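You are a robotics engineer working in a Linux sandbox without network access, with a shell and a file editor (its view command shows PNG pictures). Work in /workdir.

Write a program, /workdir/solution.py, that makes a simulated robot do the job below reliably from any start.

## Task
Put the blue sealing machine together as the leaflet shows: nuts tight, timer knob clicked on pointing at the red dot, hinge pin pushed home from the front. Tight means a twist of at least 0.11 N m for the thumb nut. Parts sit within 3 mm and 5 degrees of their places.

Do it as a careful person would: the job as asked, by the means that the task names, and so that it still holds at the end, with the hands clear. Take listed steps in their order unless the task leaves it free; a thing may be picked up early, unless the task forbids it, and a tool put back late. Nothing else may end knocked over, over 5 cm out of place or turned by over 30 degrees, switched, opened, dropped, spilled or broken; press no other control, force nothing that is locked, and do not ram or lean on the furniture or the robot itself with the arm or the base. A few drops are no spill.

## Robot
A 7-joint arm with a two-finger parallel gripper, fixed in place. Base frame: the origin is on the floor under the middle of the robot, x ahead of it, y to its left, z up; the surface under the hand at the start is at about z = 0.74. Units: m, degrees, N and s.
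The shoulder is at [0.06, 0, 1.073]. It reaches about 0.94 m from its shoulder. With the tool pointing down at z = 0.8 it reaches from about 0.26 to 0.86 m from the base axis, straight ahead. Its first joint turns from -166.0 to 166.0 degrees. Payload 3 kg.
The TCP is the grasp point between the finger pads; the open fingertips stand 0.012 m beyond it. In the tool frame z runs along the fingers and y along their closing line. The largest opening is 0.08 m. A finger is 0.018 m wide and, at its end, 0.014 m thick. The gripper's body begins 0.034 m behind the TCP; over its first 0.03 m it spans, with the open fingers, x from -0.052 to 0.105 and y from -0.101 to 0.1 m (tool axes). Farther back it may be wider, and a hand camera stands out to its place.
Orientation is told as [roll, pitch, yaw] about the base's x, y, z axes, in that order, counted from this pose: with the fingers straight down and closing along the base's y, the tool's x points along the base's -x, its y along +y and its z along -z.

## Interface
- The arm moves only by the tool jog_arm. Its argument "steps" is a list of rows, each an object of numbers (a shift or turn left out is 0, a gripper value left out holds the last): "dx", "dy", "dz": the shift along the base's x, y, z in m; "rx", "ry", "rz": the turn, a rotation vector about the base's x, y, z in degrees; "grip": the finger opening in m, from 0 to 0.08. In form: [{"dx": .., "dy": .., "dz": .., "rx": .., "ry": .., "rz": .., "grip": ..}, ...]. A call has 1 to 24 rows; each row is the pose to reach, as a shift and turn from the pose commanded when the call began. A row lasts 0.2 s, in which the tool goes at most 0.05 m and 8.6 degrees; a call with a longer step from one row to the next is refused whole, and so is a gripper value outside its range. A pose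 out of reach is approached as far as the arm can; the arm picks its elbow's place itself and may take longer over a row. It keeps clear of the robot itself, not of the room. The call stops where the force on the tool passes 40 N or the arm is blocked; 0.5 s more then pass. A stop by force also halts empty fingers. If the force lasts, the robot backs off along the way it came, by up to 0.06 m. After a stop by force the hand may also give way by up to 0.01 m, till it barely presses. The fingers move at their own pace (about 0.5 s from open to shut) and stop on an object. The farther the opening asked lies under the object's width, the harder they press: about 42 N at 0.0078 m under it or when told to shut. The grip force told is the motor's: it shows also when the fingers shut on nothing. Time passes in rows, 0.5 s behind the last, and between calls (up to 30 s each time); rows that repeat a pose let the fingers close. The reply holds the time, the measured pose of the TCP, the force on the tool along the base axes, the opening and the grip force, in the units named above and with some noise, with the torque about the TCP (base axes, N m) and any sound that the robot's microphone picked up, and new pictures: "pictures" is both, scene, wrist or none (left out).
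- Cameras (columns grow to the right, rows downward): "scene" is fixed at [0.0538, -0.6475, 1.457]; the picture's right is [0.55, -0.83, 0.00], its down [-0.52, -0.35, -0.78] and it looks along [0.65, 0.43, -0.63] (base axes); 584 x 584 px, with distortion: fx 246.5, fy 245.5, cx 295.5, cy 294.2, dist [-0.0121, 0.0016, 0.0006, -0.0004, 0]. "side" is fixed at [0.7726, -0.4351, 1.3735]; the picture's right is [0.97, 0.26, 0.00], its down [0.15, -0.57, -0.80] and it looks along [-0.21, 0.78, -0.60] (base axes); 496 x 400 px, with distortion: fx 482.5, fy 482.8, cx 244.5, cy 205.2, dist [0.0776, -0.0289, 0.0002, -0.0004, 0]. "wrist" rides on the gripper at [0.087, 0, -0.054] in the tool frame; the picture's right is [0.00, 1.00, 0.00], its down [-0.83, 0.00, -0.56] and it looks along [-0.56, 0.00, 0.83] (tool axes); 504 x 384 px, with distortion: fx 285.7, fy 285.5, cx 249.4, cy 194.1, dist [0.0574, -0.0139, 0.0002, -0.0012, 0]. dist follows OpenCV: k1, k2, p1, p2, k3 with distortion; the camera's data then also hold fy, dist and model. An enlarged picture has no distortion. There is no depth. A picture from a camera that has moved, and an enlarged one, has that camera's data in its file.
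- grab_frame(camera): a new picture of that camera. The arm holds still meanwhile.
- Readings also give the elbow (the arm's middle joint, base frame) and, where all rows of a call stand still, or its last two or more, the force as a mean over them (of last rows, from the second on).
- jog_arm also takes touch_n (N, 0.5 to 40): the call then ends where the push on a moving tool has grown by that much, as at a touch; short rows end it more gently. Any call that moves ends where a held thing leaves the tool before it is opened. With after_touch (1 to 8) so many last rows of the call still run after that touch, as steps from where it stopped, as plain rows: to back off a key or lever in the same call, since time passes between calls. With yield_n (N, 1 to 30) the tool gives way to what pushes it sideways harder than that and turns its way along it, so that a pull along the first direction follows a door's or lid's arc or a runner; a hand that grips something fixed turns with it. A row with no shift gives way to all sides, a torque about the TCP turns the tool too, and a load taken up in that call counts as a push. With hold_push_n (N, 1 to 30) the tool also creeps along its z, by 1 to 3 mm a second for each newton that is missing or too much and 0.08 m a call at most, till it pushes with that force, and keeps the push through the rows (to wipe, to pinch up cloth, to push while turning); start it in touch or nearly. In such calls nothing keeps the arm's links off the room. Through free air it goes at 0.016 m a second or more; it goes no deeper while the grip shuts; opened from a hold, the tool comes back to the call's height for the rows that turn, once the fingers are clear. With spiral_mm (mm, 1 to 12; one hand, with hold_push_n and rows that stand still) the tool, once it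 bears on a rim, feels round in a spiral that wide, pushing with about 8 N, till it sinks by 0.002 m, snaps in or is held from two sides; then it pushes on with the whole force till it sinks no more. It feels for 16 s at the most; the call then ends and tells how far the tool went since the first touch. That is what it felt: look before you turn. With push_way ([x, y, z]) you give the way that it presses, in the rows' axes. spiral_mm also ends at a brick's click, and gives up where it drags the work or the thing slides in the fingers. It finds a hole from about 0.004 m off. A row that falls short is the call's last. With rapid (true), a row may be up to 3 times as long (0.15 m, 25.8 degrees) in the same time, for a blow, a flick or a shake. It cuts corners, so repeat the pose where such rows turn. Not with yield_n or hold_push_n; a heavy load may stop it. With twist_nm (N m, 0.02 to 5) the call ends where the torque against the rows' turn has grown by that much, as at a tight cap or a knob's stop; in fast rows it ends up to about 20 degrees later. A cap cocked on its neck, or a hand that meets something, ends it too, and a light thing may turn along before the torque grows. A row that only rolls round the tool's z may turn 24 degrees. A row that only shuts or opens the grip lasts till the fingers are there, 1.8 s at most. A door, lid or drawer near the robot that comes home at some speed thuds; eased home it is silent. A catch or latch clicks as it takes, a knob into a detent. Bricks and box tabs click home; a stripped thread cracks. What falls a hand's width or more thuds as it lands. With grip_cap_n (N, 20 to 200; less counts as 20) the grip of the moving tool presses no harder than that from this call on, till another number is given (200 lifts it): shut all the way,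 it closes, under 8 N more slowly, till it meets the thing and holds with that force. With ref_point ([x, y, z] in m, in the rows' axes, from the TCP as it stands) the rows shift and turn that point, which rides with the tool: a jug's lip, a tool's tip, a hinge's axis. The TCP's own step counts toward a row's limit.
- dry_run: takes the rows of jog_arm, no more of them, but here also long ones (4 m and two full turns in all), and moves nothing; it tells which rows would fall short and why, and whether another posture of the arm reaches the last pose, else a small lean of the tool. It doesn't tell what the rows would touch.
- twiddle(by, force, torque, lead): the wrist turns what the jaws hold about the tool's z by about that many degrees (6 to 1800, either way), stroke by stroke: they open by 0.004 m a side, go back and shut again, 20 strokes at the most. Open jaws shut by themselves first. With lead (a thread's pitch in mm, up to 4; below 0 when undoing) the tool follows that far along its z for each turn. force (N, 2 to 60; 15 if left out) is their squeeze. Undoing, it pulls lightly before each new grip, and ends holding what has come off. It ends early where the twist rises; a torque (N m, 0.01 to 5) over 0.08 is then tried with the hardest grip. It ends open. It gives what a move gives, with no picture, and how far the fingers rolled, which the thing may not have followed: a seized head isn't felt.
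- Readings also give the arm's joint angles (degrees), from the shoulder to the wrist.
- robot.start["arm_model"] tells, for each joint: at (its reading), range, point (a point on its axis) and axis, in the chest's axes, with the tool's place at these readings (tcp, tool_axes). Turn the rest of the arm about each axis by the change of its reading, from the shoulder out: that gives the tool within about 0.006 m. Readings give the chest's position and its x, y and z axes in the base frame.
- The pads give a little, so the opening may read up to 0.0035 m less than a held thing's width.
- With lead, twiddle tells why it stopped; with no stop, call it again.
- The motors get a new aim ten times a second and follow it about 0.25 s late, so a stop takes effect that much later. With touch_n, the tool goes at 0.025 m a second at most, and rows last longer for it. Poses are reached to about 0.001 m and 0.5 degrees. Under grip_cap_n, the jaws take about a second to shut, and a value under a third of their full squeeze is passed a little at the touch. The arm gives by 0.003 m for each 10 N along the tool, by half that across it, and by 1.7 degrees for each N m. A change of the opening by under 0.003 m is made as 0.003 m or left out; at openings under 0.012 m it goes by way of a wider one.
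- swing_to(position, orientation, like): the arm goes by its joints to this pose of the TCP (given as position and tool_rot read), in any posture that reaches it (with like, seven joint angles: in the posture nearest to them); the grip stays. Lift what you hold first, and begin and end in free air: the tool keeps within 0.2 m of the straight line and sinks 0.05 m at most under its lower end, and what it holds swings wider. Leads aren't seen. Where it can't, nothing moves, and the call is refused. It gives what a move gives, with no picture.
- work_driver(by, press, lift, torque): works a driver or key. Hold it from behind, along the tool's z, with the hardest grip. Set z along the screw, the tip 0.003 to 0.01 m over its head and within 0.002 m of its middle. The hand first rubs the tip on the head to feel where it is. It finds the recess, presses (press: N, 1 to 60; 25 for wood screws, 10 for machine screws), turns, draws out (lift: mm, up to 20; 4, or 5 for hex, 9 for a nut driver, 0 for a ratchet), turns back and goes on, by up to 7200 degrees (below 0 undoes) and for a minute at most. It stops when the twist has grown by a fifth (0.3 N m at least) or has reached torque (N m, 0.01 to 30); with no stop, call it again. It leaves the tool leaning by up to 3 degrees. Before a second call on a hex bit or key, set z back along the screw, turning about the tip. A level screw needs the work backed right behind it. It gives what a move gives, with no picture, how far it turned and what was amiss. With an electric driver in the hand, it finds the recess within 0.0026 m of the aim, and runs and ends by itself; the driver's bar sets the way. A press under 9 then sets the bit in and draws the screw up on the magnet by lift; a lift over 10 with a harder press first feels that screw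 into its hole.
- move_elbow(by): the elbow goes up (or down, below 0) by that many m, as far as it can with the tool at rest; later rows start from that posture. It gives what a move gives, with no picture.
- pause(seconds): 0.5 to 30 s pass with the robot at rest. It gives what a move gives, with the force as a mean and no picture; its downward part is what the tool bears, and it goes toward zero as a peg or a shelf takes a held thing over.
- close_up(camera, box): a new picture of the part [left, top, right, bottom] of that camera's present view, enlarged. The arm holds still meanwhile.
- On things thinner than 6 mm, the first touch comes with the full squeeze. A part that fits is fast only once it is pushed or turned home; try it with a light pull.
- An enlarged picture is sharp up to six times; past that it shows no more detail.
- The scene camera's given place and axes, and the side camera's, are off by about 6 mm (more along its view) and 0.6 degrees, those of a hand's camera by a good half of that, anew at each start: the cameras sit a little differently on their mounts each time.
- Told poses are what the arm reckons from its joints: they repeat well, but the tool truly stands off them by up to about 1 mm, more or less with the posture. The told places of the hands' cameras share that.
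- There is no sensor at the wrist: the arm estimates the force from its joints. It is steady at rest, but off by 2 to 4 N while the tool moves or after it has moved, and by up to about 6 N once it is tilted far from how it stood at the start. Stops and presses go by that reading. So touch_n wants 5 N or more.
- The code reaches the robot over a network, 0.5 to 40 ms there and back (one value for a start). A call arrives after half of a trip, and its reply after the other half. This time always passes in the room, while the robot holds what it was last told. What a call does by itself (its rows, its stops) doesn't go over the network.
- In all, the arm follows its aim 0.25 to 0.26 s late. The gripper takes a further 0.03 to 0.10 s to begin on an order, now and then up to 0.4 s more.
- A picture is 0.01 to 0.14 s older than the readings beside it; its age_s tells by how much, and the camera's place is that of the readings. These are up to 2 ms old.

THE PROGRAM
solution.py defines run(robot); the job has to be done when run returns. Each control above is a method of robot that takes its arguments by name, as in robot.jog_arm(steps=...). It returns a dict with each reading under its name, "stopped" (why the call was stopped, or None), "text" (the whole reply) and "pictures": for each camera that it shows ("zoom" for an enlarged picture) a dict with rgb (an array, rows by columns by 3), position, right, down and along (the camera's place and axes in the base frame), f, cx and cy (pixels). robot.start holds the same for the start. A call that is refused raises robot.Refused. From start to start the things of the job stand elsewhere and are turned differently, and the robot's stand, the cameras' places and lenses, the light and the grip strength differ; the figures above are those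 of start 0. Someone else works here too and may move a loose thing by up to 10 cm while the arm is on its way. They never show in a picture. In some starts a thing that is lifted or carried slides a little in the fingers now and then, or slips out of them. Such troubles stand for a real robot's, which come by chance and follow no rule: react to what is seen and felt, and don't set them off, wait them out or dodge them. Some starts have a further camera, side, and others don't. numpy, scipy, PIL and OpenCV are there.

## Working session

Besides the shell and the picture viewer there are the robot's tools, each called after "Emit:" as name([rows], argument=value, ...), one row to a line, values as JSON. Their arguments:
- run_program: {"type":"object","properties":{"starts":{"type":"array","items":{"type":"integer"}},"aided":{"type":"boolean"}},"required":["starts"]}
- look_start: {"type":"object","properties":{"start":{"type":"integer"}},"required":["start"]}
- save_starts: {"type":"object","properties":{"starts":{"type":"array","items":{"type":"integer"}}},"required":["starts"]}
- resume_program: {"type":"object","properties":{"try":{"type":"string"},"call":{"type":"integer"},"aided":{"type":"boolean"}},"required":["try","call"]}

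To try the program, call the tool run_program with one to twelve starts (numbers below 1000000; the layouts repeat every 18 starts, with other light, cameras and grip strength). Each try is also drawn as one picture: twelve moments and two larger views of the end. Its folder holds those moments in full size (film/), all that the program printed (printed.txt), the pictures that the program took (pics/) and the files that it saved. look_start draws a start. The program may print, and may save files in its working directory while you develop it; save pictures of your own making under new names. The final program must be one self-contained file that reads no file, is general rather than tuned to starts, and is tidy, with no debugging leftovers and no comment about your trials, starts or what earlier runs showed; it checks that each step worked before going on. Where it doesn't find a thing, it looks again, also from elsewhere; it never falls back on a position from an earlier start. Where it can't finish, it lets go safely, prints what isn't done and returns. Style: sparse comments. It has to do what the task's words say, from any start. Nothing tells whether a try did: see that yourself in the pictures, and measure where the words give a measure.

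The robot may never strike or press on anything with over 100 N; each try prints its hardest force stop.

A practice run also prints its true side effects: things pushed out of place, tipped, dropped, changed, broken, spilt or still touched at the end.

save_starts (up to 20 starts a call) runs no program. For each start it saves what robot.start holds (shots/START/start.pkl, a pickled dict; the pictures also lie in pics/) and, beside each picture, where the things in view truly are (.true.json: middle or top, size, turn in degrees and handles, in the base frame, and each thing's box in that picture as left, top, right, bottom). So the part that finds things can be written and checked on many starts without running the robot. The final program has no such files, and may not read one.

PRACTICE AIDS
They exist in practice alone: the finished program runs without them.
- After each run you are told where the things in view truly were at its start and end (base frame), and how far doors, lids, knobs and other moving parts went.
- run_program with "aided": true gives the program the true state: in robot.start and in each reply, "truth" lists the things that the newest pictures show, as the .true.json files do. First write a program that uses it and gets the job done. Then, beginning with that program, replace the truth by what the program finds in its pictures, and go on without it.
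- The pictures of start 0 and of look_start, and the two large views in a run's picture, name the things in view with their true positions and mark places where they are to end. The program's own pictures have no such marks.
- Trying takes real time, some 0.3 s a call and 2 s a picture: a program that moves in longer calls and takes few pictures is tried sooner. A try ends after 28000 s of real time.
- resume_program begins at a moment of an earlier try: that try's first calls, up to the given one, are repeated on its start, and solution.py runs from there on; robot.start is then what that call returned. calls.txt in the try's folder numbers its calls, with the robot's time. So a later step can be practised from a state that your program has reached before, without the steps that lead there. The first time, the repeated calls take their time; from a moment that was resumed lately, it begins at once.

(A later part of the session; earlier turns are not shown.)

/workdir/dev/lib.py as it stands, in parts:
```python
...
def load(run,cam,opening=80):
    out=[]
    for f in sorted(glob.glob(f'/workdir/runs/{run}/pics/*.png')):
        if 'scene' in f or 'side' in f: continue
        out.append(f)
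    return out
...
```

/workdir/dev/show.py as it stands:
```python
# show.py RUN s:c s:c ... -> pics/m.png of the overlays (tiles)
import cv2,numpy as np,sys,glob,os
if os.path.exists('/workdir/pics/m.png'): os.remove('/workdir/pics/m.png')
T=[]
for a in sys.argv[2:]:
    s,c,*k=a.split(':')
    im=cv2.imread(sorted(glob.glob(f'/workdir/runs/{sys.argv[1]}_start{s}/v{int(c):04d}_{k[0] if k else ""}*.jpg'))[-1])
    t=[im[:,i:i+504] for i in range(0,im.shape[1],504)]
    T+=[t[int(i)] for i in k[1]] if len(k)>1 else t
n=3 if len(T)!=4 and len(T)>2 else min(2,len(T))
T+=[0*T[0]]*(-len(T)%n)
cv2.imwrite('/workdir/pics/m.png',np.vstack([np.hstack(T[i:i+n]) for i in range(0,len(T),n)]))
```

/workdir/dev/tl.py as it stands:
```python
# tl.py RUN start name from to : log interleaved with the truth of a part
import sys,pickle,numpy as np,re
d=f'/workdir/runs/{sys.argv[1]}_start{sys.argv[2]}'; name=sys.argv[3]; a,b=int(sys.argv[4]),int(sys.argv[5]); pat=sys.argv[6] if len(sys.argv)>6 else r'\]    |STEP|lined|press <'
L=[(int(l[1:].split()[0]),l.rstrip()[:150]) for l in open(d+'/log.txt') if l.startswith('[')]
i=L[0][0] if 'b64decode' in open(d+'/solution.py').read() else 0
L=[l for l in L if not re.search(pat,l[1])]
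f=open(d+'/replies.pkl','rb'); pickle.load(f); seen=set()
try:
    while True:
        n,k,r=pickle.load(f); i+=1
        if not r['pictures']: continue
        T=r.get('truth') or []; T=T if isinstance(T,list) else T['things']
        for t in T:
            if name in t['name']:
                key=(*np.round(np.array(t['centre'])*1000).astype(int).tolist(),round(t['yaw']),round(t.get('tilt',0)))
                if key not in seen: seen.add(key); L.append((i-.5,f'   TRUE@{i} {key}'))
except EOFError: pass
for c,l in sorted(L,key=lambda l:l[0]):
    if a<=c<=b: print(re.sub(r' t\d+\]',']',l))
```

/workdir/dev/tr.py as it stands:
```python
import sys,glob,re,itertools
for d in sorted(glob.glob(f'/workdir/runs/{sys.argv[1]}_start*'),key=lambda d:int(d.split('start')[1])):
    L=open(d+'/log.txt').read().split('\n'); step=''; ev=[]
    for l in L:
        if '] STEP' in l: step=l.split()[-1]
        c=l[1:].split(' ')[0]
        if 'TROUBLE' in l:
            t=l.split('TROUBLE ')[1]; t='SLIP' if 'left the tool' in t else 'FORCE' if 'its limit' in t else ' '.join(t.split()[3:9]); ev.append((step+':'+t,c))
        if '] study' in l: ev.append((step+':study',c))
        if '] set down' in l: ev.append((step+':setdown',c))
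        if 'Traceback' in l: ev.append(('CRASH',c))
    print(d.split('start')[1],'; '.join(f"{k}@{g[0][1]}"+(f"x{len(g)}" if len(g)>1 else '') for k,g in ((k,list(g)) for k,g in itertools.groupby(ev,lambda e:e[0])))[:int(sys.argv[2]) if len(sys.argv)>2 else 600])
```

Emit:
run_program(starts=[72,73,74,75,77,79,80,82,86,87,88,89], aided=true)

```text
start 72: the program ran to its end; ended at 943 s after 747 calls; force stops 0; side effects: none; picture: runs/033_start72/film.png
truly, at the start (base frame, m): sealer base middle [0.695, 0.236, 0.788], turned -102.0 degrees; insulating bar middle [0.606, 0.602, 0.754], turned 13.0 degrees; heating wire middle [0.626, 0.514, 0.753], turned 13.0 degrees; wire cover middle [0.616, 0.557, 0.756], turned 13.0 degrees; clamp plate middle [0.596, 0.644, 0.753], turned 13.0 degrees; clamp plate middle [0.635, 0.474, 0.753], turned 13.0 degrees; pressing arm middle [0.471, 0.321, 0.755], turned -85.0 degrees; hinge pin middle [0.485, 0.108, 0.767], turned -60.0 degrees; thumb nut middle [0.556, 0.1, 0.747], turned 87.0 degrees; thumb nut middle [0.585, 0.044, 0.747], turned 86.0 degrees; thumb nut middle [0.65, 0.011, 0.747], turned 88.0 degrees; thumb nut middle [0.607, -0.009, 0.747], turned 116.0 degrees; timer knob middle [0.834, 0.109, 0.748], turned -80.0 degrees; tartlet insert middle [0.525, -0.166, 0.751], turned -91.0 degrees; short divider middle [0.6, -0.166, 0.759], turned -90.0 degrees; short divider middle [0.64, -0.166, 0.759], turned -90.0 degrees
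truly, at the end (base frame, m): sealer base middle [0.694, 0.236, 0.788], turned -102.0 degrees; insulating bar middle [0.69, 0.217, 0.8], turned 78.0 degrees; heating wire middle [0.69, 0.217, 0.804], turned 78.0 degrees; wire cover middle [0.69, 0.218, 0.802], turned 78.0 degrees; clamp plate middle [0.665, 0.221, 0.801], turned 78.0 degrees; clamp plate middle [0.715, 0.212, 0.801], turned 78.0 degrees; pressing arm middle [0.692, 0.225, 0.822], turned -102.0 degrees; hinge pin middle [0.715, 0.359, 0.825], turned -102.0 degrees; thumb nut middle [0.703, 0.158, 0.81], turned 91.0 degrees; thumb nut middle [0.676, 0.276, 0.81], turned 95.0 degrees; thumb nut middle [0.654, 0.168, 0.81], turned 64.0 degrees; thumb nut middle [0.726, 0.265, 0.81], turned 88.0 degrees; timer knob middle [0.639, 0.114, 0.807], turned -101.0 degrees; sealer leaflet middle [0.908, 0.366, 0.873], turned -84.0 degrees; parts rest middle [0.616, 0.558, 0.746], turned -77.0 degrees; pin block middle [0.485, 0.108, 0.761], turned -61.0 degrees

start 73: the program ran to its end; ended at 872 s after 724 calls; force stops 0; side effects: none; picture: runs/033_start73/film.png
truly, at the start (base frame, m): sealer base middle [0.793, 0.1, 0.788], turned -88.0 degrees; insulating bar middle [0.72, 0.46, 0.754], turned -7.0 degrees; heating wire middle [0.71, 0.369, 0.753], turned -7.0 degrees; wire cover middle [0.715, 0.414, 0.756], turned -7.0 degrees; clamp plate middle [0.726, 0.503, 0.753], turned -7.0 degrees; clamp plate middle [0.705, 0.329, 0.753], turned -7.0 degrees; pressing arm middle [0.57, 0.099, 0.755], turned -131.0 degrees; hinge pin middle [0.582, -0.143, 0.767], turned -75.0 degrees; thumb nut middle [0.599, -0.064, 0.747], turned -91.0 degrees; thumb nut middle [0.646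, -0.158, 0.747], turned 78.0 degrees; thumb nut middle [0.654, -0.099, 0.747], turned 115.0 degrees; thumb nut middle [0.71, -0.068, 0.747], turned 89.0 degrees; timer knob middle [0.784, -0.103, 0.748], turned -63.0 degrees; tartlet insert middle [0.575, -0.316, 0.751], turned -91.0 degrees; pin block middle [0.583, -0.143, 0.761], turned -75.0 degrees; short divider middle [0.65, -0.316, 0.759], turned -90.0 degrees
truly, at the end (base frame, m): sealer base middle [0.791, 0.099, 0.788], turned -88.0 degrees; insulating bar middle [0.792, 0.079, 0.8], turned 91.0 degrees; heating wire middle [0.791, 0.079, 0.804], turned 91.0 degrees; wire cover middle [0.791, 0.08, 0.802], turned 92.0 degrees; clamp plate middle [0.766, 0.078, 0.801], turned 92.0 degrees; clamp plate middle [0.817, 0.08, 0.801], turned 92.0 degrees; pressing arm middle [0.791, 0.088, 0.822], turned -89.0 degrees; hinge pin middle [0.783, 0.224, 0.825], turned -89.0 degrees; thumb nut middle [0.819, 0.025, 0.81], turned -128.0 degrees; thumb nut middle [0.816, 0.135, 0.81], turned 85.0 degrees; thumb nut middle [0.765, 0.134, 0.81], turned 122.0 degrees; thumb nut middle [0.768, 0.024, 0.81], turned 20.0 degrees; timer knob middle [0.766, -0.032, 0.807], turned -88.0 degrees; parts rest middle [0.715, 0.415, 0.746], turned -97.0 degrees; sealer leaflet middle [0.967, 0.06, 0.873], turned -86.0 degrees; pin block middle [0.581, -0.143, 0.761], turned -75.0 degrees

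start 74: the program ran to its end; ended at 901 s after 727 calls; force stops 0; side effects: none; picture: runs/033_start74/film.png
truly, at the start (base frame, m): sealer base middle [0.446, 0.659, 0.788], turned -48.0 degrees; insulating bar middle [0.132, 0.749, 0.754], turned 48.0 degrees; heating wire middle [0.2, 0.688, 0.753], turned 48.0 degrees; wire cover middle [0.167, 0.718, 0.756], turned 48.0 degrees; clamp plate middle [0.101, 0.778, 0.753], turned 48.0 degrees; clamp plate middle [0.23, 0.661, 0.753], turned 48.0 degrees; pressing arm middle [0.295, 0.504, 0.755], turned -165.0 degrees; hinge pin middle [0.508, 0.438, 0.767], turned -66.0 degrees; thumb nut middle [0.425, 0.448, 0.747], turned 140.0 degrees; thumb nut middle [0.571, 0.372, 0.747], turned 155.0 degrees; thumb nut middle [0.667, 0.583, 0.747], turned 104.0 degrees; thumb nut middle [0.621, 0.597, 0.747], turned -119.0 degrees; timer knob middle [0.67, 0.511, 0.748], turned 34.0 degrees; pin block middle [0.508, 0.438, 0.761], turned -66.0 degrees; tartlet insert middle [0.63, 0.254, 0.751], turned -46.0 degrees; short divider middle [0.683, 0.307, 0.759], turned -45.0 degrees
truly, at the end (base frame, m): sealer base middle [0.445, 0.659, 0.788], turned -49.0 degrees; insulating bar middle [0.458, 0.643, 0.8], turned 132.0 degrees; heating wire middle [0.458, 0.644, 0.804], turned 132.0 degrees; wire cover middle [0.458, 0.644, 0.802], turned 131.0 degrees; clamp plate middle [0.44, 0.627, 0.801], turned 131.0 degrees; clamp plate middle [0.478, 0.66, 0.801], turned 132.0 degrees; pressing arm middle [0.453, 0.65, 0.822], turned -49.0 degrees; hinge pin middle [0.359, 0.749, 0.825], turned -49.0 degrees; thumb nut middle [0.514, 0.619, 0.81], turned 172.0 degrees; thumb nut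 middle [0.403, 0.668, 0.81], turned 123.0 degrees; thumb nut middle [0.476, 0.585, 0.81], turned 121.0 degrees; thumb nut middle [0.441, 0.702, 0.81], turned -103.0 degrees; timer knob middle [0.51, 0.541, 0.807], turned -48.0 degrees; parts rest middle [0.166, 0.719, 0.746], turned -42.0 degrees; sealer leaflet middle [0.545, 0.875, 0.873], turned -53.0 degrees; pin block middle [0.508, 0.438, 0.761], turned -66.0 degrees

start 75: the program ran to its end; ended at 1012 s after 776 calls; force stops 3, the hardest at 40 N; side effects: none; picture: runs/033_start75/film.png
truly, at the start (base frame, m): sealer base middle [0.491, 0.127, 0.788], turned 84.0 degrees; insulating bar middle [0.652, 0.52, 0.754], turned -14.0 degrees; heating wire middle [0.629, 0.431, 0.753], turned -14.0 degrees; wire cover middle [0.64, 0.475, 0.756], turned -14.0 degrees; clamp plate middle [0.663, 0.561, 0.753], turned -14.0 degrees; clamp plate middle [0.619, 0.392, 0.753], turned -14.0 degrees; pressing arm middle [0.753, 0.168, 0.755], turned -111.0 degrees; hinge pin middle [0.615, 0.004, 0.767], turned -72.0 degrees; thumb nut middle [0.654, 0.08, 0.747], turned 65.0 degrees; thumb nut middle [0.687, -0.069, 0.747], turned 78.0 degrees; thumb nut middle [0.737, -0.012, 0.747], turned 21.0 degrees; thumb nut middle [0.855, -0.072, 0.747], turned 123.0 degrees; timer knob middle [0.891, -0.029, 0.748], turned -171.0 degrees
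truly, at the end (base frame, m): sealer base middle [0.489, 0.127, 0.788], turned 84.0 degrees; insulating bar middle [0.492, 0.147, 0.8], turned 84.0 degrees; heating wire middle [0.492, 0.147, 0.804], turned 84.0 degrees; wire cover middle [0.492, 0.148, 0.802], turned 84.0 degrees; clamp plate middle [0.516, 0.144, 0.801], turned 84.0 degrees; clamp plate middle [0.466, 0.149, 0.801], turned 84.0 degrees; pressing arm middle [0.49, 0.139, 0.822], turned 84.0 degrees; hinge pin middle [0.481, 0.003, 0.825], turned 84.0 degrees; thumb nut middle [0.472, 0.205, 0.81], turned 46.0 degrees; thumb nut middle [0.511, 0.09, 0.81], turned 84.0 degrees; thumb nut middle [0.46, 0.095, 0.81], turned 2.0 degrees; thumb nut middle [0.522, 0.199, 0.81], turned 119.0 degrees; timer knob middle [0.532, 0.255, 0.807], turned 84.0 degrees; pin block middle [0.615, 0.004, 0.761], turned -72.0 degrees; tartlet insert middle [0.575, -0.216, 0.751], turned -91.0 degrees; short divider middle [0.65, -0.216, 0.759], turned -90.0 degrees

start 77: the program ran to its end; ended at 1016 s after 785 calls; force stops 0; side effects: none; picture: runs/033_start77/film.png
truly, at the start (base frame, m): sealer base middle [0.743, 0.34, 0.788], turned -90.0 degrees; insulating bar middle [0.561, 0.641, 0.754], turned -10.0 degrees; heating wire middle [0.545, 0.552, 0.753], turned -10.0 degrees; wire cover middle [0.553, 0.596, 0.756], turned -10.0 degrees; clamp plate middle [0.568, 0.684, 0.753], turned -10.0 degrees; clamp plate middle [0.538, 0.511, 0.753], turned -10.0 degrees; pressing arm middle [0.523, 0.291, 0.755], turned 143.0 degrees; hinge pin middle [0.53, 0.13, 0.767], turned -102.0 degrees; thumb nut middle [0.61, 0.142, 0.747], turned 164.0 degrees; thumb nut middle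 [0.591, 0.06, 0.747], turned 100.0 degrees; thumb nut middle [0.804, 0.147, 0.747], turned 110.0 degrees; thumb nut middle [0.653, 0.07, 0.747], turned 84.0 degrees; timer knob middle [0.727, 0.139, 0.748], turned -65.0 degrees; tartlet insert middle [0.525, -0.066, 0.751], turned -91.0 degrees; short divider middle [0.6, -0.066, 0.759], turned -90.0 degrees; short divider middle [0.64, -0.066, 0.759], turned -90.0 degrees
truly, at the end (base frame, m): sealer base middle [0.744, 0.34, 0.788], turned -91.0 degrees; insulating bar middle [0.744, 0.32, 0.8], turned 89.0 degrees; heating wire middle [0.744, 0.32, 0.804], turned 90.0 degrees; wire cover middle [0.745, 0.321, 0.802], turned 89.0 degrees; clamp plate middle [0.719, 0.32, 0.801], turned 90.0 degrees; clamp plate middle [0.77, 0.32, 0.801], turned 90.0 degrees; pressing arm middle [0.744, 0.329, 0.822], turned -91.0 degrees; hinge pin middle [0.74, 0.465, 0.825], turned -91.0 degrees; thumb nut middle [0.719, 0.375, 0.81], turned 147.0 degrees; thumb nut middle [0.769, 0.265, 0.81], turned 121.0 degrees; thumb nut middle [0.718, 0.265, 0.81], turned 139.0 degrees; thumb nut middle [0.77, 0.375, 0.81], turned 68.0 degrees; timer knob middle [0.714, 0.209, 0.807], turned -90.0 degrees; sealer leaflet middle [0.916, 0.395, 0.873], turned -86.0 degrees; parts rest middle [0.553, 0.597, 0.746], turned -100.0 degrees; pin block middle [0.53, 0.13, 0.761], turned -102.0 degrees

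start 79: the program ran to its end; ended at 966 s after 785 calls; force stops 0; side effects: none; picture: runs/033_start79/film.png
truly, at the start (base frame, m): sealer base middle [0.782, 0.079, 0.788], turned -89.0 degrees; insulating bar middle [0.679, 0.445, 0.754], turned 0.0 degrees; heating wire middle [0.679, 0.354, 0.753], turned 0.0 degrees; wire cover middle [0.679, 0.399, 0.756], turned 0.0 degrees; clamp plate middle [0.68, 0.488, 0.753], turned 0.0 degrees; clamp plate middle [0.679, 0.313, 0.753], turned 0.0 degrees; pressing arm middle [0.603, 0.085, 0.755], turned -69.0 degrees; hinge pin middle [0.578, -0.148, 0.767], turned -113.0 degrees; thumb nut middle [0.674, -0.111, 0.747], turned 99.0 degrees; thumb nut middle [0.719, -0.213, 0.747], turned 93.0 degrees; thumb nut middle [0.722, -0.104, 0.747], turned -110.0 degrees; thumb nut middle [0.667, -0.149, 0.747], turned 136.0 degrees; timer knob middle [0.828, -0.133, 0.748], turned 178.0 degrees; pin block middle [0.579, -0.149, 0.761], turned -113.0 degrees; tartlet insert middle [0.575, -0.316, 0.751], turned -91.0 degrees
truly, at the end (base frame, m): sealer base middle [0.782, 0.078, 0.788], turned -90.0 degrees; insulating bar middle [0.782, 0.058, 0.8], turned 91.0 degrees; heating wire middle [0.782, 0.058, 0.804], turned 91.0 degrees; wire cover middle [0.783, 0.057, 0.802], turned 91.0 degrees; clamp plate middle [0.758, 0.058, 0.801], turned 90.0 degrees; clamp plate middle [0.808, 0.058, 0.801], turned 91.0 degrees; pressing arm middle [0.783, 0.067, 0.822], turned -90.0 degrees; hinge pin middle [0.777, 0.203, 0.825], turned -90.0 degrees; thumb nut middle [0.808, 0.003, 0.81], turned 43.0 degrees; thumb nut middle [0.757, 0.003, 0.81], turned 48.0 degrees; thumb nut middle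 [0.807, 0.113, 0.81], turned -25.0 degrees; thumb nut middle [0.756, 0.113, 0.81], turned 117.0 degrees; timer knob middle [0.754, -0.053, 0.807], turned -89.0 degrees; parts rest middle [0.679, 0.4, 0.746], turned -90.0 degrees; sealer leaflet middle [0.968, 0.136, 0.873], turned -89.0 degrees; pin block middle [0.579, -0.148, 0.761], turned -113.0 degrees

start 80: the program ran to its end; ended at 978 s after 767 calls; force stops 0; side effects: none; picture: runs/033_start80/film.png
truly, at the start (base frame, m): sealer base middle [0.799, 0.281, 0.788], turned -97.0 degrees; insulating bar middle [0.609, 0.618, 0.754], turned 4.0 degrees; heating wire middle [0.615, 0.527, 0.753], turned 4.0 degrees; wire cover middle [0.612, 0.572, 0.756], turned 4.0 degrees; clamp plate middle [0.606, 0.661, 0.753], turned 4.0 degrees; clamp plate middle [0.618, 0.487, 0.753], turned 4.0 degrees; pressing arm middle [0.637, 0.286, 0.755], turned -70.0 degrees; hinge pin middle [0.564, 0.074, 0.767], turned -101.0 degrees; thumb nut middle [0.665, 0.098, 0.747], turned 92.0 degrees; thumb nut middle [0.682, -0.025, 0.747], turned 137.0 degrees; thumb nut middle [0.723, 0.076, 0.747], turned 102.0 degrees; thumb nut middle [0.626, 0.106, 0.747], turned 103.0 degrees; timer knob middle [0.822, 0.041, 0.748], turned -9.0 degrees; pin block middle [0.564, 0.073, 0.761], turned -101.0 degrees; parts rest middle [0.612, 0.573, 0.746], turned -86.0 degrees
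truly, at the end (base frame, m): sealer base middle [0.799, 0.281, 0.788], turned -98.0 degrees; insulating bar middle [0.796, 0.262, 0.8], turned 82.0 degrees; heating wire middle [0.796, 0.262, 0.804], turned 82.0 degrees; wire cover middle [0.796, 0.262, 0.802], turned 82.0 degrees; clamp plate middle [0.771, 0.264, 0.801], turned 83.0 degrees; clamp plate middle [0.821, 0.257, 0.801], turned 83.0 degrees; pressing arm middle [0.797, 0.27, 0.822], turned -98.0 degrees; hinge pin middle [0.811, 0.406, 0.825], turned -98.0 degrees; thumb nut middle [0.778, 0.319, 0.81], turned 70.0 degrees; thumb nut middle [0.829, 0.313, 0.81], turned 157.0 degrees; thumb nut middle [0.763, 0.21, 0.81], turned 82.0 degrees; thumb nut middle [0.814, 0.204, 0.81], turned 71.0 degrees; timer knob middle [0.753, 0.155, 0.807], turned -99.0 degrees; sealer leaflet middle [0.974, 0.319, 0.873], turned -90.0 degrees; parts rest middle [0.612, 0.573, 0.746], turned -86.0 degrees; pin block middle [0.564, 0.074, 0.761], turned -101.0 degrees

start 82: the program ran to its end; ended at 888 s after 740 calls; force stops 0; side effects: none; picture: runs/033_start82/film.png
truly, at the start (base frame, m): sealer base middle [0.794, 0.184, 0.788], turned -97.0 degrees; insulating bar middle [0.642, 0.549, 0.754], turned 5.0 degrees; heating wire middle [0.65, 0.458, 0.753], turned 5.0 degrees; wire cover middle [0.646, 0.503, 0.756], turned 5.0 degrees; clamp plate middle [0.638, 0.592, 0.753], turned 5.0 degrees; clamp plate middle [0.654, 0.418, 0.753], turned 5.0 degrees; pressing arm middle [0.531, 0.234, 0.755], turned -138.0 degrees; hinge pin middle [0.495, 0.053, 0.767], turned -57.0 degrees; thumb nut middle [0.698, 0.11, 0.747], turned 67.0 degrees; thumb nut middle [0.62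, -0.066, 0.747], turned 64.0 degrees; thumb nut middle [0.704, 0.063, 0.747], turned 94.0 degrees; thumb nut middle [0.608, -0.011, 0.747], turned 76.0 degrees; timer knob middle [0.79, -0.028, 0.748], turned -17.0 degrees; pin block middle [0.495, 0.053, 0.761], turned -57.0 degrees; parts rest middle [0.646, 0.504, 0.746], turned -85.0 degrees
truly, at the end (base frame, m): sealer base middle [0.795, 0.183, 0.788], turned -97.0 degrees; insulating bar middle [0.793, 0.164, 0.8], turned 83.0 degrees; heating wire middle [0.793, 0.164, 0.804], turned 83.0 degrees; wire cover middle [0.793, 0.164, 0.802], turned 83.0 degrees; clamp plate middle [0.768, 0.167, 0.801], turned 83.0 degrees; clamp plate middle [0.818, 0.16, 0.801], turned 83.0 degrees; pressing arm middle [0.794, 0.172, 0.822], turned -97.0 degrees; hinge pin middle [0.806, 0.308, 0.825], turned -97.0 degrees; thumb nut middle [0.76, 0.112, 0.81], turned 73.0 degrees; thumb nut middle [0.774, 0.221, 0.81], turned 30.0 degrees; thumb nut middle [0.825, 0.215, 0.81], turned 127.0 degrees; thumb nut middle [0.811, 0.106, 0.81], turned 54.0 degrees; timer knob middle [0.75, 0.057, 0.807], turned -97.0 degrees; sealer leaflet middle [0.971, 0.201, 0.873], turned -89.0 degrees; parts rest middle [0.646, 0.504, 0.746], turned -85.0 degrees; pin block middle [0.495, 0.054, 0.761], turned -56.0 degrees

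start 86: the program ran to its end; ended at 857 s after 720 calls; force stops 0; side effects: none; picture: runs/033_start86/film.png
truly, at the start (base frame, m): sealer base middle [0.778, 0.097, 0.788], turned -102.0 degrees; insulating bar middle [0.756, 0.436, 0.754], turned -1.0 degrees; heating wire middle [0.754, 0.345, 0.753], turned -1.0 degrees; wire cover middle [0.755, 0.39, 0.756], turned -1.0 degrees; clamp plate middle [0.757, 0.479, 0.753], turned -1.0 degrees; clamp plate middle [0.753, 0.304, 0.753], turned -1.0 degrees; pressing arm middle [0.603, 0.093, 0.755], turned -66.0 degrees; hinge pin middle [0.68, -0.217, 0.767], turned -88.0 degrees; thumb nut middle [0.625, -0.098, 0.747], turned 63.0 degrees; thumb nut middle [0.572, -0.129, 0.747], turned 108.0 degrees; thumb nut middle [0.682, -0.144, 0.747], turned 105.0 degrees; thumb nut middle [0.724, -0.114, 0.747], turned 126.0 degrees; timer knob middle [0.813, -0.094, 0.748], turned -65.0 degrees; tartlet insert middle [0.575, -0.316, 0.751], turned -91.0 degrees; short divider middle [0.65, -0.316, 0.759], turned -90.0 degrees; pin block middle [0.68, -0.218, 0.761], turned -88.0 degrees
truly, at the end (base frame, m): sealer base middle [0.777, 0.097, 0.788], turned -102.0 degrees; insulating bar middle [0.773, 0.077, 0.8], turned 78.0 degrees; heating wire middle [0.773, 0.077, 0.804], turned 78.0 degrees; wire cover middle [0.773, 0.077, 0.802], turned 78.0 degrees; clamp plate middle [0.749, 0.082, 0.801], turned 78.0 degrees; clamp plate middle [0.798, 0.071, 0.801], turned 78.0 degrees; pressing arm middle [0.775, 0.085, 0.822], turned -102.0 degrees; hinge pin middle [0.799, 0.22, 0.825], turned -102.0 degrees; thumb nut middle [0.76, 0.136, 0.81], turned 87.0 degrees; thumb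 nut middle [0.787, 0.018, 0.81], turned 97.0 degrees; thumb nut middle [0.81, 0.126, 0.81], turned 51.0 degrees; thumb nut middle [0.737, 0.029, 0.81], turned 56.0 degrees; timer knob middle [0.722, -0.025, 0.807], turned -102.0 degrees; parts rest middle [0.755, 0.391, 0.746], turned -91.0 degrees; sealer leaflet middle [0.968, 0.092, 0.873], turned -90.0 degrees

start 87: the program ran to its end; ended at 928 s after 739 calls; force stops 0; side effects: none; picture: runs/033_start87/film.png
truly, at the start (base frame, m): sealer base middle [0.697, 0.226, 0.788], turned -98.0 degrees; insulating bar middle [0.624, 0.594, 0.754], turned 7.0 degrees; heating wire middle [0.636, 0.504, 0.753], turned 7.0 degrees; wire cover middle [0.63, 0.549, 0.756], turned 7.0 degrees; clamp plate middle [0.618, 0.637, 0.753], turned 7.0 degrees; clamp plate middle [0.641, 0.463, 0.753], turned 7.0 degrees; pressing arm middle [0.458, 0.278, 0.755], turned -159.0 degrees; hinge pin middle [0.507, 0.024, 0.767], turned -102.0 degrees; thumb nut middle [0.564, 0.106, 0.747], turned 126.0 degrees; thumb nut middle [0.621, 0.029, 0.747], turned 118.0 degrees; thumb nut middle [0.69, 0.044, 0.747], turned 69.0 degrees; thumb nut middle [0.672, -0.023, 0.747], turned 114.0 degrees; timer knob middle [0.801, 0.049, 0.748], turned -155.0 degrees
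truly, at the end (base frame, m): sealer base middle [0.697, 0.226, 0.788], turned -98.0 degrees; insulating bar middle [0.694, 0.206, 0.8], turned 82.0 degrees; heating wire middle [0.694, 0.206, 0.804], turned 82.0 degrees; wire cover middle [0.695, 0.207, 0.802], turned 82.0 degrees; clamp plate middle [0.67, 0.209, 0.801], turned 82.0 degrees; clamp plate middle [0.719, 0.203, 0.801], turned 82.0 degrees; pressing arm middle [0.696, 0.215, 0.822], turned -98.0 degrees; hinge pin middle [0.709, 0.351, 0.825], turned -98.0 degrees; thumb nut middle [0.712, 0.148, 0.81], turned 89.0 degrees; thumb nut middle [0.676, 0.264, 0.81], turned 117.0 degrees; thumb nut middle [0.661, 0.155, 0.81], turned -10.0 degrees; thumb nut middle [0.727, 0.257, 0.81], turned 79.0 degrees; timer knob middle [0.65, 0.1, 0.807], turned -97.0 degrees; sealer leaflet middle [0.91, 0.358, 0.873], turned -84.0 degrees; parts rest middle [0.63, 0.55, 0.746], turned -83.0 degrees; pin block middle [0.507, 0.024, 0.761], turned -102.0 degrees

start 88: the program ran to its end; ended at 399 s after 202 calls; force stops 0; side effects: none; picture: runs/033_start88/film.png
truly, at the start (base frame, m): sealer base middle [0.744, 0.343, 0.788], turned 92.0 degrees; insulating bar middle [0.566, 0.663, 0.754], turned 2.0 degrees; heating wire middle [0.569, 0.572, 0.753], turned 2.0 degrees; wire cover middle [0.568, 0.617, 0.756], turned 2.0 degrees; clamp plate middle [0.565, 0.706, 0.753], turned 2.0 degrees; clamp plate middle [0.57, 0.531, 0.753], turned 2.0 degrees; pressing arm middle [0.519, 0.348, 0.755], turned -145.0 degrees; hinge pin middle [0.517, 0.187, 0.767], turned -114.0 degrees; thumb nut middle [0.649, 0.206, 0.747], turned 94.0 degrees; thumb nut middle [0.616, 0.108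, 0.747], turned 84.0 degrees; thumb nut middle [0.628, 0.159, 0.747], turned 88.0 degrees; thumb nut middle [0.574, 0.114, 0.747], turned 43.0 degrees; timer knob middle [0.716, 0.085, 0.748], turned -82.0 degrees; tartlet insert middle [0.525, -0.066, 0.751], turned -91.0 degrees; short divider middle [0.6, -0.066, 0.759], turned -90.0 degrees; pin block middle [0.518, 0.187, 0.761], turned -114.0 degrees
truly, at the end (base frame, m): sealer base middle [0.744, 0.343, 0.788], turned 92.0 degrees; insulating bar middle [0.743, 0.363, 0.8], turned 92.0 degrees; heating wire middle [0.744, 0.363, 0.804], turned 92.0 degrees; wire cover middle [0.669, 0.389, 0.744], turned 85.0 degrees; clamp plate middle [0.565, 0.706, 0.753], turned 2.0 degrees; clamp plate middle [0.57, 0.531, 0.753], turned 2.0 degrees; pressing arm middle [0.519, 0.348, 0.755], turned -145.0 degrees; hinge pin middle [0.517, 0.187, 0.767], turned -114.0 degrees; thumb nut middle [0.649, 0.206, 0.747], turned 94.0 degrees; thumb nut middle [0.616, 0.108, 0.747], turned 84.0 degrees; thumb nut middle [0.628, 0.159, 0.747], turned 88.0 degrees; thumb nut middle [0.574, 0.114, 0.747], turned 43.0 degrees; timer knob middle [0.716, 0.085, 0.748], turned -82.0 degrees
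Gave up: no wire cover is to be seen. Not fitted: wire cover, clamp plate, clamp plate, thumb nut, thumb nut, thumb nut, thumb nut, timer knob, pressing arm, hinge pin.

start 89: the program ran to its end; ended at 926 s after 747 calls; force stops 0; side effects: none; picture: runs/033_start89/film.png
truly, at the start (base frame, m): sealer base middle [0.721, 0.131, 0.788], turned -101.0 degrees; insulating bar middle [0.624, 0.508, 0.754], turned 21.0 degrees; heating wire middle [0.657, 0.423, 0.753], turned 21.0 degrees; wire cover middle [0.64, 0.465, 0.756], turned 21.0 degrees; clamp plate middle [0.608, 0.548, 0.753], turned 21.0 degrees; clamp plate middle [0.672, 0.385, 0.753], turned 21.0 degrees; pressing arm middle [0.546, 0.151, 0.755], turned -83.0 degrees; hinge pin middle [0.452, 0.013, 0.767], turned -96.0 degrees; thumb nut middle [0.6, -0.07, 0.747], turned 85.0 degrees; thumb nut middle [0.491, -0.083, 0.747], turned -97.0 degrees; thumb nut middle [0.616, 0.011, 0.747], turned 86.0 degrees; thumb nut middle [0.708, -0.133, 0.747], turned 124.0 degrees; timer knob middle [0.791, -0.075, 0.748], turned 100.0 degrees; pin block middle [0.452, 0.012, 0.761], turned -96.0 degrees; tartlet insert middle [0.525, -0.266, 0.751], turned -91.0 degrees; short divider middle [0.6, -0.266, 0.759], turned -90.0 degrees
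truly, at the end (base frame, m): sealer base middle [0.722, 0.131, 0.788], turned -101.0 degrees; insulating bar middle [0.719, 0.112, 0.8], turned 79.0 degrees; heating wire middle [0.719, 0.111, 0.804], turned 78.0 degrees; wire cover middle [0.719, 0.112, 0.802], turned 78.0 degrees; clamp plate middle [0.694, 0.117, 0.801], turned 79.0 degrees; clamp plate middle [0.743, 0.106, 0.801], turned 79.0 degrees; pressing arm middle [0.72, 0.12, 0.822], turned -102.0 degrees; hinge pin middle [0.742, 0.255, 0.825], turned -101.0 degrees; thumb nut middle [0.704, 0.17, 0.81], turned 60.0 degrees; thumb nut middle [0.732, 0.053, 0.81], turned -124.0 degrees; thumb nut middle [0.754, 0.16, 0.81], turned -77.0 degrees; thumb nut middle [0.682, 0.063, 0.81], turned 108.0 degrees; timer knob middle [0.668, 0.008, 0.807], turned -101.0 degrees; sealer leaflet middle [0.923, 0.181, 0.873], turned -93.0 degrees; parts rest middle [0.64, 0.466, 0.746], turned -69.0 degrees; pin block middle [0.452, 0.013, 0.761], turned -98.0 degrees
```

```bash
cd /workdir; python dev/tr.py 033; ls runs/033_start72 | grep -v "^v0\|^ck"
```

```text
72 knob:study@634; arm:doesn't show as it should@680; arm:study@687
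73 
74 
75 knob:study@650; arm:setdown@694; arm:doesn't show as it should@705; arm:study@712
77 plate:doesn't go down@148x2; plate:setdown@168
79 cover:doesn't go down@95; nut:doesn't show as it should@175; nut:study@184
80 
82 
86 cover:study@83
87 arm:study@680
88 bar:setdown@30; cover:SLIP@96; cover:study@105x2; cover:is to be seen@154; cover:study@173x3; cover:is to be seen@200
89 pin:study@711
calls.txt
film
film.png
log.txt
pics
printed.txt
replies.pkl
replies.txt
solution.py
```

```bash
cd /workdir; python dev/tl.py 033 88 cover 84 135; ls runs/033_start88 | grep v01[0-2]; python dev/show.py 033 88:105; cat src/d_find.py | sed -n 1,202p | grep -n "def " 
```

```text
[87] INSPECT heating wire <0.4 -0.1 0.0|r0.0 p-0.0 y-0.1> 0.72
[89] confirm wire cover <568.0 618.4 753.6|r0.0 p0.0 y1.8> 0.52 <568.1 618.4 753.4|r0.0 p-0.0 y-178.2> 0.64
[95] take wire cover hold <7.1 0.0 13.7|r0.0 p-6.0 y180.0> 0 err <-0.2 0.0 0.4|r0.1 p-0.2 y-0.0> 17.40 39.00 slack 17.37
[96] TROUBLE stopped in row 18: the held thing left the tool; the commanded pose is now the measured one
   TRUE@99 (669, 389, 744, 85, 180)
[101] candidate wire cover <671.7 389.8 741.1|r-0.0 p-0.0 y85.1> 0.45
[105] study wire cover <673.2 394.0 744.5|r-14.0 p-0.4 y84.5> [0.24, 0.23, 0.18, 0.15]
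[117] candidate wire cover <652.8 392.3 741.6|r-0.0 p0.0 y84.7> 0.28
[129] candidate wire cover <669.2 383.6 753.2|r-0.0 p0.0 y84.7> 0.73
[133] study wire cover <669.2 391.5 749.1|r-5.8 p0.3 y84.5> [0.2, 0.09, 0.17, 0.28]
v0105_cover.jpg
5:def hues(rgb):
10:def wood_of(views):
18:def ramp(value, low, high):
22:def colour_maps(rgb, wood, blot):
40:def pick_pixels(image, pixels, *layer):
46:def tint(view, colour, points):
54:def colour_merit(view, kind, T, others=()):
67:def spot(view, kind, lie, around, radius, others, count):
98:def scan(views, shape, place, sigma, others=()):
118:def locate(views, kind, T, sigma, others=(), pivot=None):
126:    def place(x):
140:def sharpest(views, face, radius):
147:def bored(views, T, *tops):
157:def pointed(views, T):
165:    def light(yaw):
177:def detect(view, kind, lies, around, radius, others=(), count=5):
191:def squared(kind, T):
197:def distinct(things):
```

View /workdir/pics/m.png

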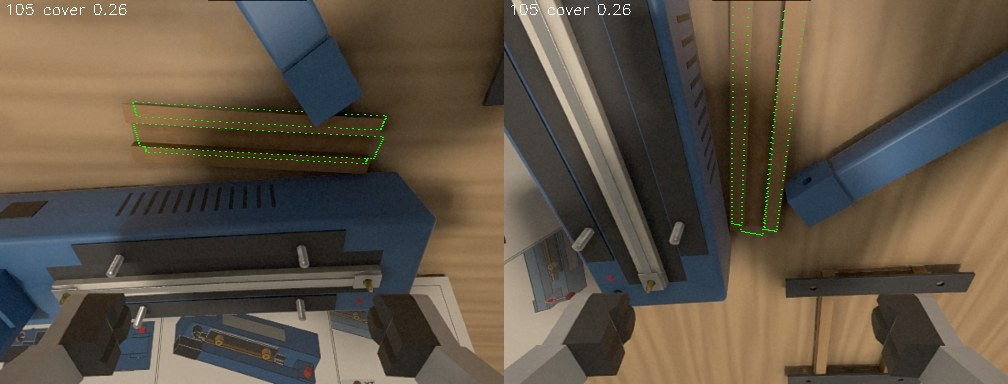

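```bash
cd /workdir; for f in runs/0{1,2,3}*/log.txt; do awk -v f=$f '/STEP/{s=$5" "$6} /TROUBLE/ && /left the/ && !/TEST/{print f, $1, s, $4,$5,$6,$7,$8}' $f; done | grep -v "runs/02[3-9]\|runs/030" | cut -c6-110; ls -d runs/01[4-9]* runs/02[01]* runs/033* | wc -l; python dev/tl.py 033 77 plate 130 190 | cut -c1-140;  python dev/tl.py 033 79 cover 80 120| cut -c1-140; grep -n "limit" runs/033_start75/replies.txt | cut -c1-120
```

```text
013_start17/log.txt [510 thumb nut stopped in row 4: the
016_start5/log.txt [104 pressing arm stopped in row 4: the
019_start48/log.txt [138 clamp plate stopped in row 4: the
033_start88/log.txt [96 wire cover stopped in row 18: the
54
[133] take clamp plate hold <26.0 0.0 10.1|r0.0 p-22.0 y180.0> 24 err <0.4 -0.3 0.1|r0.1 p0.1 y-0.2> 23.20 22.90 slack 7.94
   TRUE@135 (718, 324, 864, 89, 1)
   TRUE@139 (718, 325, 820, 90, 1)
   TRUE@146 (718, 324, 815, 90, 1)
[148] lay 11 <0.2 0.3 13.8|r-0.6 p0.2 y0.1> [ 0.4  1.1 -1.8] stopped in row 3: the force on the tool changed by as much as was asked; the co
[148] TROUBLE the clamp plate doesn't go down
   TRUE@150 (718, 324, 866, 90, 1)
   TRUE@153 (718, 324, 861, 90, 4)
   TRUE@157 (718, 324, 820, 90, 4)
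   TRUE@163 (718, 325, 815, 90, 4)
[165] lay 10.80 <0.2 1.2 13.9|r0.2 p0.2 y0.2> [-0.9  2.6 -2. ] stopped in row 3: the force on the tool changed by as much as was asked; the 
[165] TROUBLE the clamp plate doesn't go down
   TRUE@167 (717, 325, 868, 90, 4)
[168] set down <583.2 399.4 755.3|r-1.2 p-21.5 y-54.1> <600.0 375.0 746.0|r0.0 p0.0 y124.8>
   TRUE@175 (600, 376, 741, -55, 0)
[175] confirm clamp plate <600.1 374.9 741.4|r0.0 p-0.0 y124.8> 0.97 <600.1 374.9 741.2|r0.0 p-0.0 y124.8> 0.96
[182] take clamp plate hold <6.0 0.0 10.6|r0.0 p0.0 y180.0> 0 err <-0.1 -0.4 0.5|r-0.0 p-0.0 y0.1> 23.00 23.20 slack 138.35
   TRUE@185 (718, 319, 862, 89, 0)
   TRUE@189 (718, 320, 821, 90, 0)
[82] take wire cover hold <-6.0 -0.0 12.8|r0.0 p0.0 y-0.0> 0 err <0.0 -0.1 -0.3|r-0.0 p0.0 y0.2> 17.40 43.90 slack 67.89
   TRUE@84 (782, 60, 857, 91, 0)
   TRUE@88 (782, 58, 816, 91, 0)
   TRUE@93 (784, 59, 807, 91, 0)
[95] lay 0.20 <0.1 -0.8 5.3|r-0.0 p-0.3 y-0.1> [ 0.5 -1.   1.8] stopped in row 5: the force on the tool changed by as much as was asked; the
[95] TROUBLE the wire cover doesn't go down
   TRUE@97 (783, 59, 863, 91, 0)
   TRUE@100 (783, 59, 857, 91, 0)
   TRUE@104 (783, 59, 816, 91, 0)
   TRUE@111 (783, 59, 803, 91, 0)
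[113] lay 0.20 <0.0 -0.4 0.6|r0.1 p-0.0 y-0.0> [1.9 1.2 2. ] None
   TRUE@116 (783, 59, 802, 91, 0)
[117] INSPECT wire cover <0.0 -0.5 -0.1|r-0.1 p-0.1 y-0.2> 0.98
[119] confirm clamp plate <680.7 311.6 752.8|r0.0 p0.1 y-0.0> 0.97 <680.8 311.7 752.7|r0.0 p0.1 y-0.0> 0.97
163:273 jog_arm {} 1 t: 330.6 | position: [0.4721, 0.2045, 0.8223] | tool_rot: [0.0, 0.0, 106.2] | wrist_force: [0.3, -0
313:467 jog_arm {} 1 t: 558.4 | position: [0.4609, 0.0955, 0.8253] | tool_rot: [0.0, 0.0, 93.0] | wrist_force: [1.2, 0.8
323:477 jog_arm {} 1 t: 575.5 | position: [0.4603, 0.0951, 0.8248] | tool_rot: [0.0, 0.2, 92.9] | wrist_force: [-1.8, -1
```

```bash
cd /workdir; sed -n 54,138p src/d_find.py; sed -n 177,202p src/d_find.py; python - <<'E'
import pickle
s=pickle.load(open('/workdir/runs/033_start88/replies.pkl','rb'))
m=s['arm_model']; print(m['range'],m['at'])
E
```

```text
def colour_merit(view, kind, T, others=()):
    merit, eye = 1.0, view.pose[:3, 3]
    for colour, local in kind.probes:
        points = apply(T, local)
        seen = view.shows(points, others, -1)
        if kind is HOLDER:
            seen &= ~kind.shape.hides(T, eye, points, -1)
        elif colour[0] == "-":
            seen &= ~kind.shape.hides(T, eye, points + 60 * unit(points - eye), 1)
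        merit *= tint(view, colour, points[seen]).mean() if seen.any() else 0.8 if colour[0] == "-" else 0.25
    return merit


def spot(view, kind, lie, around, radius, others, count):
    """Poses near a point, resting as `lie`, whose colours agree best with the picture."""
    colour, anchor, extent = kind.seed
    anchor = apply(lie, anchor)
    grid = np.mgrid[-radius:radius:kind.grain[0], -radius:radius:kind.grain[0]].reshape(2, -1).T
    grid = grid[np.hypot(*grid.T) <= radius] + around[:2]
    seeds = np.c_[grid, np.full(len(grid), anchor[2])]
    seeds = seeds[tint(view, colour, seeds) > 0.5]
    if extent:
        seeds = seeds[tint(view, colour, seeds[:, None] + ring(extent, 0, 12)).mean(1) < 0.62]
    seeds = seeds[view.shows(seeds, others, -2)]
    yaws = np.arange(0, 360 if 5 < tilt_of(lie) < 175 else kind.fold or 1, kind.grain[1])
    turns = Rotation.from_euler("z", yaws[:, None], degrees=True).as_matrix()
    at, turn = (index.ravel() for index in np.indices((len(seeds), len(yaws))))
    merit = np.ones(len(at))
    for colour, local in kind.probes:
        offsets = (apply(lie, local) - anchor) @ turns.transpose(0, 2, 1)
        merit *= np.concatenate([tint(view, colour, seeds[a, None] + offsets[t]).mean(1)
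                                 for a, t in zip(*(np.array_split(i, len(at) // 20000 + 1) for i in (at, turn)))])
        keep = np.argsort(-merit, kind="stable")[:max(3000, len(merit) // 6)]
        keep = keep[merit[keep] > 0.08]
        at, turn, merit = at[keep], turn[keep], merit[keep]
    found = []
    while len(at) and len(found) < count * (3 if len(yaws) > 1 and not kind.fold else 1):
        found.append(pose(*seeds[at[0]], yaws[turn[0]]) @ pose(*-anchor) @ lie)
        apart = np.abs(wrap((yaws[turn] - yaws[turn[0]]) * 360 / (kind.fold or 360)))
        keep = (np.linalg.norm(seeds[at] - seeds[at[0]], axis=1) > 10 + kind.size / 20) | (apart > 30)
        at, turn = at[keep], turn[keep]
    return found


def scan(views, shape, place, sigma, others=()):
    """The parameters of place(), within a few sigma, that lay most of a shape's edges on the pictures'."""
    best, sights = np.zeros((1, len(sigma))), []
    for view in views:
        local, pixels, normals, scale = view.edges_of(shape, place(best[0]), others)
        if len(local) >= 8:
            J = np.stack([view.project(apply(place(0.1 * e), local)) - pixels for e in np.eye(len(sigma))]) / 0.1
            facing = np.round(np.arctan2(normals[:, 1], normals[:, 0]) * 8 / np.pi).astype(int) % 8
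            sights.append((view, pixels, J, facing, 0.2 * max(sigma[:2]) * np.median(scale)))
    random = np.random.default_rng(0)
    for spread in (1.0, 0.5, 0.25, 0.1) if sights else ():
        tries = best[:, None] + random.normal(size=(len(best), 3000 // len(best), len(sigma))) * sigma * spread
        tries, merit = np.vstack([best, *tries]), 0
        for view, pixels, J, facing, blur in sights:
            maps = np.stack([cv2.GaussianBlur(layer, (0, 0), max(0.6, spread * blur)) for layer in view.edges])
            merit += pick_pixels(maps, pixels + np.tensordot(tries, J, 1), facing).sum(1)
        best = tries[np.argsort(-merit * (1 - 0.006 * ((tries / sigma) ** 2).sum(1)))[:24]]
    return best[0]


def locate(views, kind, T, sigma, others=(), pivot=None):
    """Fits a pose near T; sigma bounds its shifts and turns about the pivot.

    Returns the pose and the share of the edges in view that were found.
    """
    pivot = pose(*apply(T, kind.middle), yaw_of(T)) if pivot is None else pivot
    held, sigma = inv(pivot) @ T, np.asarray(sigma, float)

    def place(x):
        return pivot @ nudge(x) @ held

    apart = views[:1] + [view for view in views[1:2] if gap(view.told, views[0].told)[0] > 10]
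    start = scan(views if kind.size < 80 else apart, kind.shape, place, sigma, others)
    x, share, count = adjust(lambda x: [(view, kind.shape, place(x), others) for view in views],
                             sigma, (1.5, 0.8, 0.5), start)
    shown = [sum(len(view.edges_of(kind.shape, P, others)[0]) for view in views) for P in (T, place(x))]
    share *= min(1.0, 1.3 * shown[1] / max(shown[0], 1))
    T = place(x)
    T, likeness = pointed(views, T) if kind is KNOB else (T, bored(views, T, pose(z=15)) if kind is NUT else 1.0)
    return T, share * likeness * min(1.0, count / 25)

def detect(view, kind, lies, around, radius, others=(), count=5):
    """Things of a kind that rest near a point in one of these ways, the likeliest first."""
    things = []
    for lie in lies:
        for T in spot(view, kind, lie, around, radius, others, count):
            turn = 0.8 * kind.grain[1] if kind.fold or tilt_of(lie) % 180 else 0.01
            doubt = view.camera.doubt
            sigma = [doubt + kind.size / 60, doubt + kind.size / 150, doubt, doubt / 12, doubt / 12, turn]
            T, share = locate([view], kind, T, sigma, others)
            in_view = view.shows(apply(T, kind.shape.points), others).mean()
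            things.append(Thing(kind, T, share * np.sqrt(colour_merit(view, kind, T, others) * min(1, in_view + 0.3))))
    return distinct(things)


def squared(kind, T):
    """The most nearly upright of the poses that look the same."""
    rolls = [-roll_of(T)] if kind is PIN else [0, 180] if kind in (BAR, PLATE) else [0]
    return min((kind.rolled(T, roll) for roll in rolls), key=tilt_of)


def distinct(things):
    kept = []
    for thing in sorted(things, key=lambda t: -t.merit):
        if all(np.linalg.norm(thing.middle - other.middle) > 14 + thing.kind.size / 12 for other in kept):
            kept.append(thing)
    return kept
[[-164.0, 164.0], [-99.0, 99.0], [-164.0, 164.0], [6.0, 174.0], [-164.0, 164.0], [-33.0, 179.0], [-209.0, 119.0]] [2.55, -26.1, 0.21, 149.53, 0.11, 56.57, 2.67]
```

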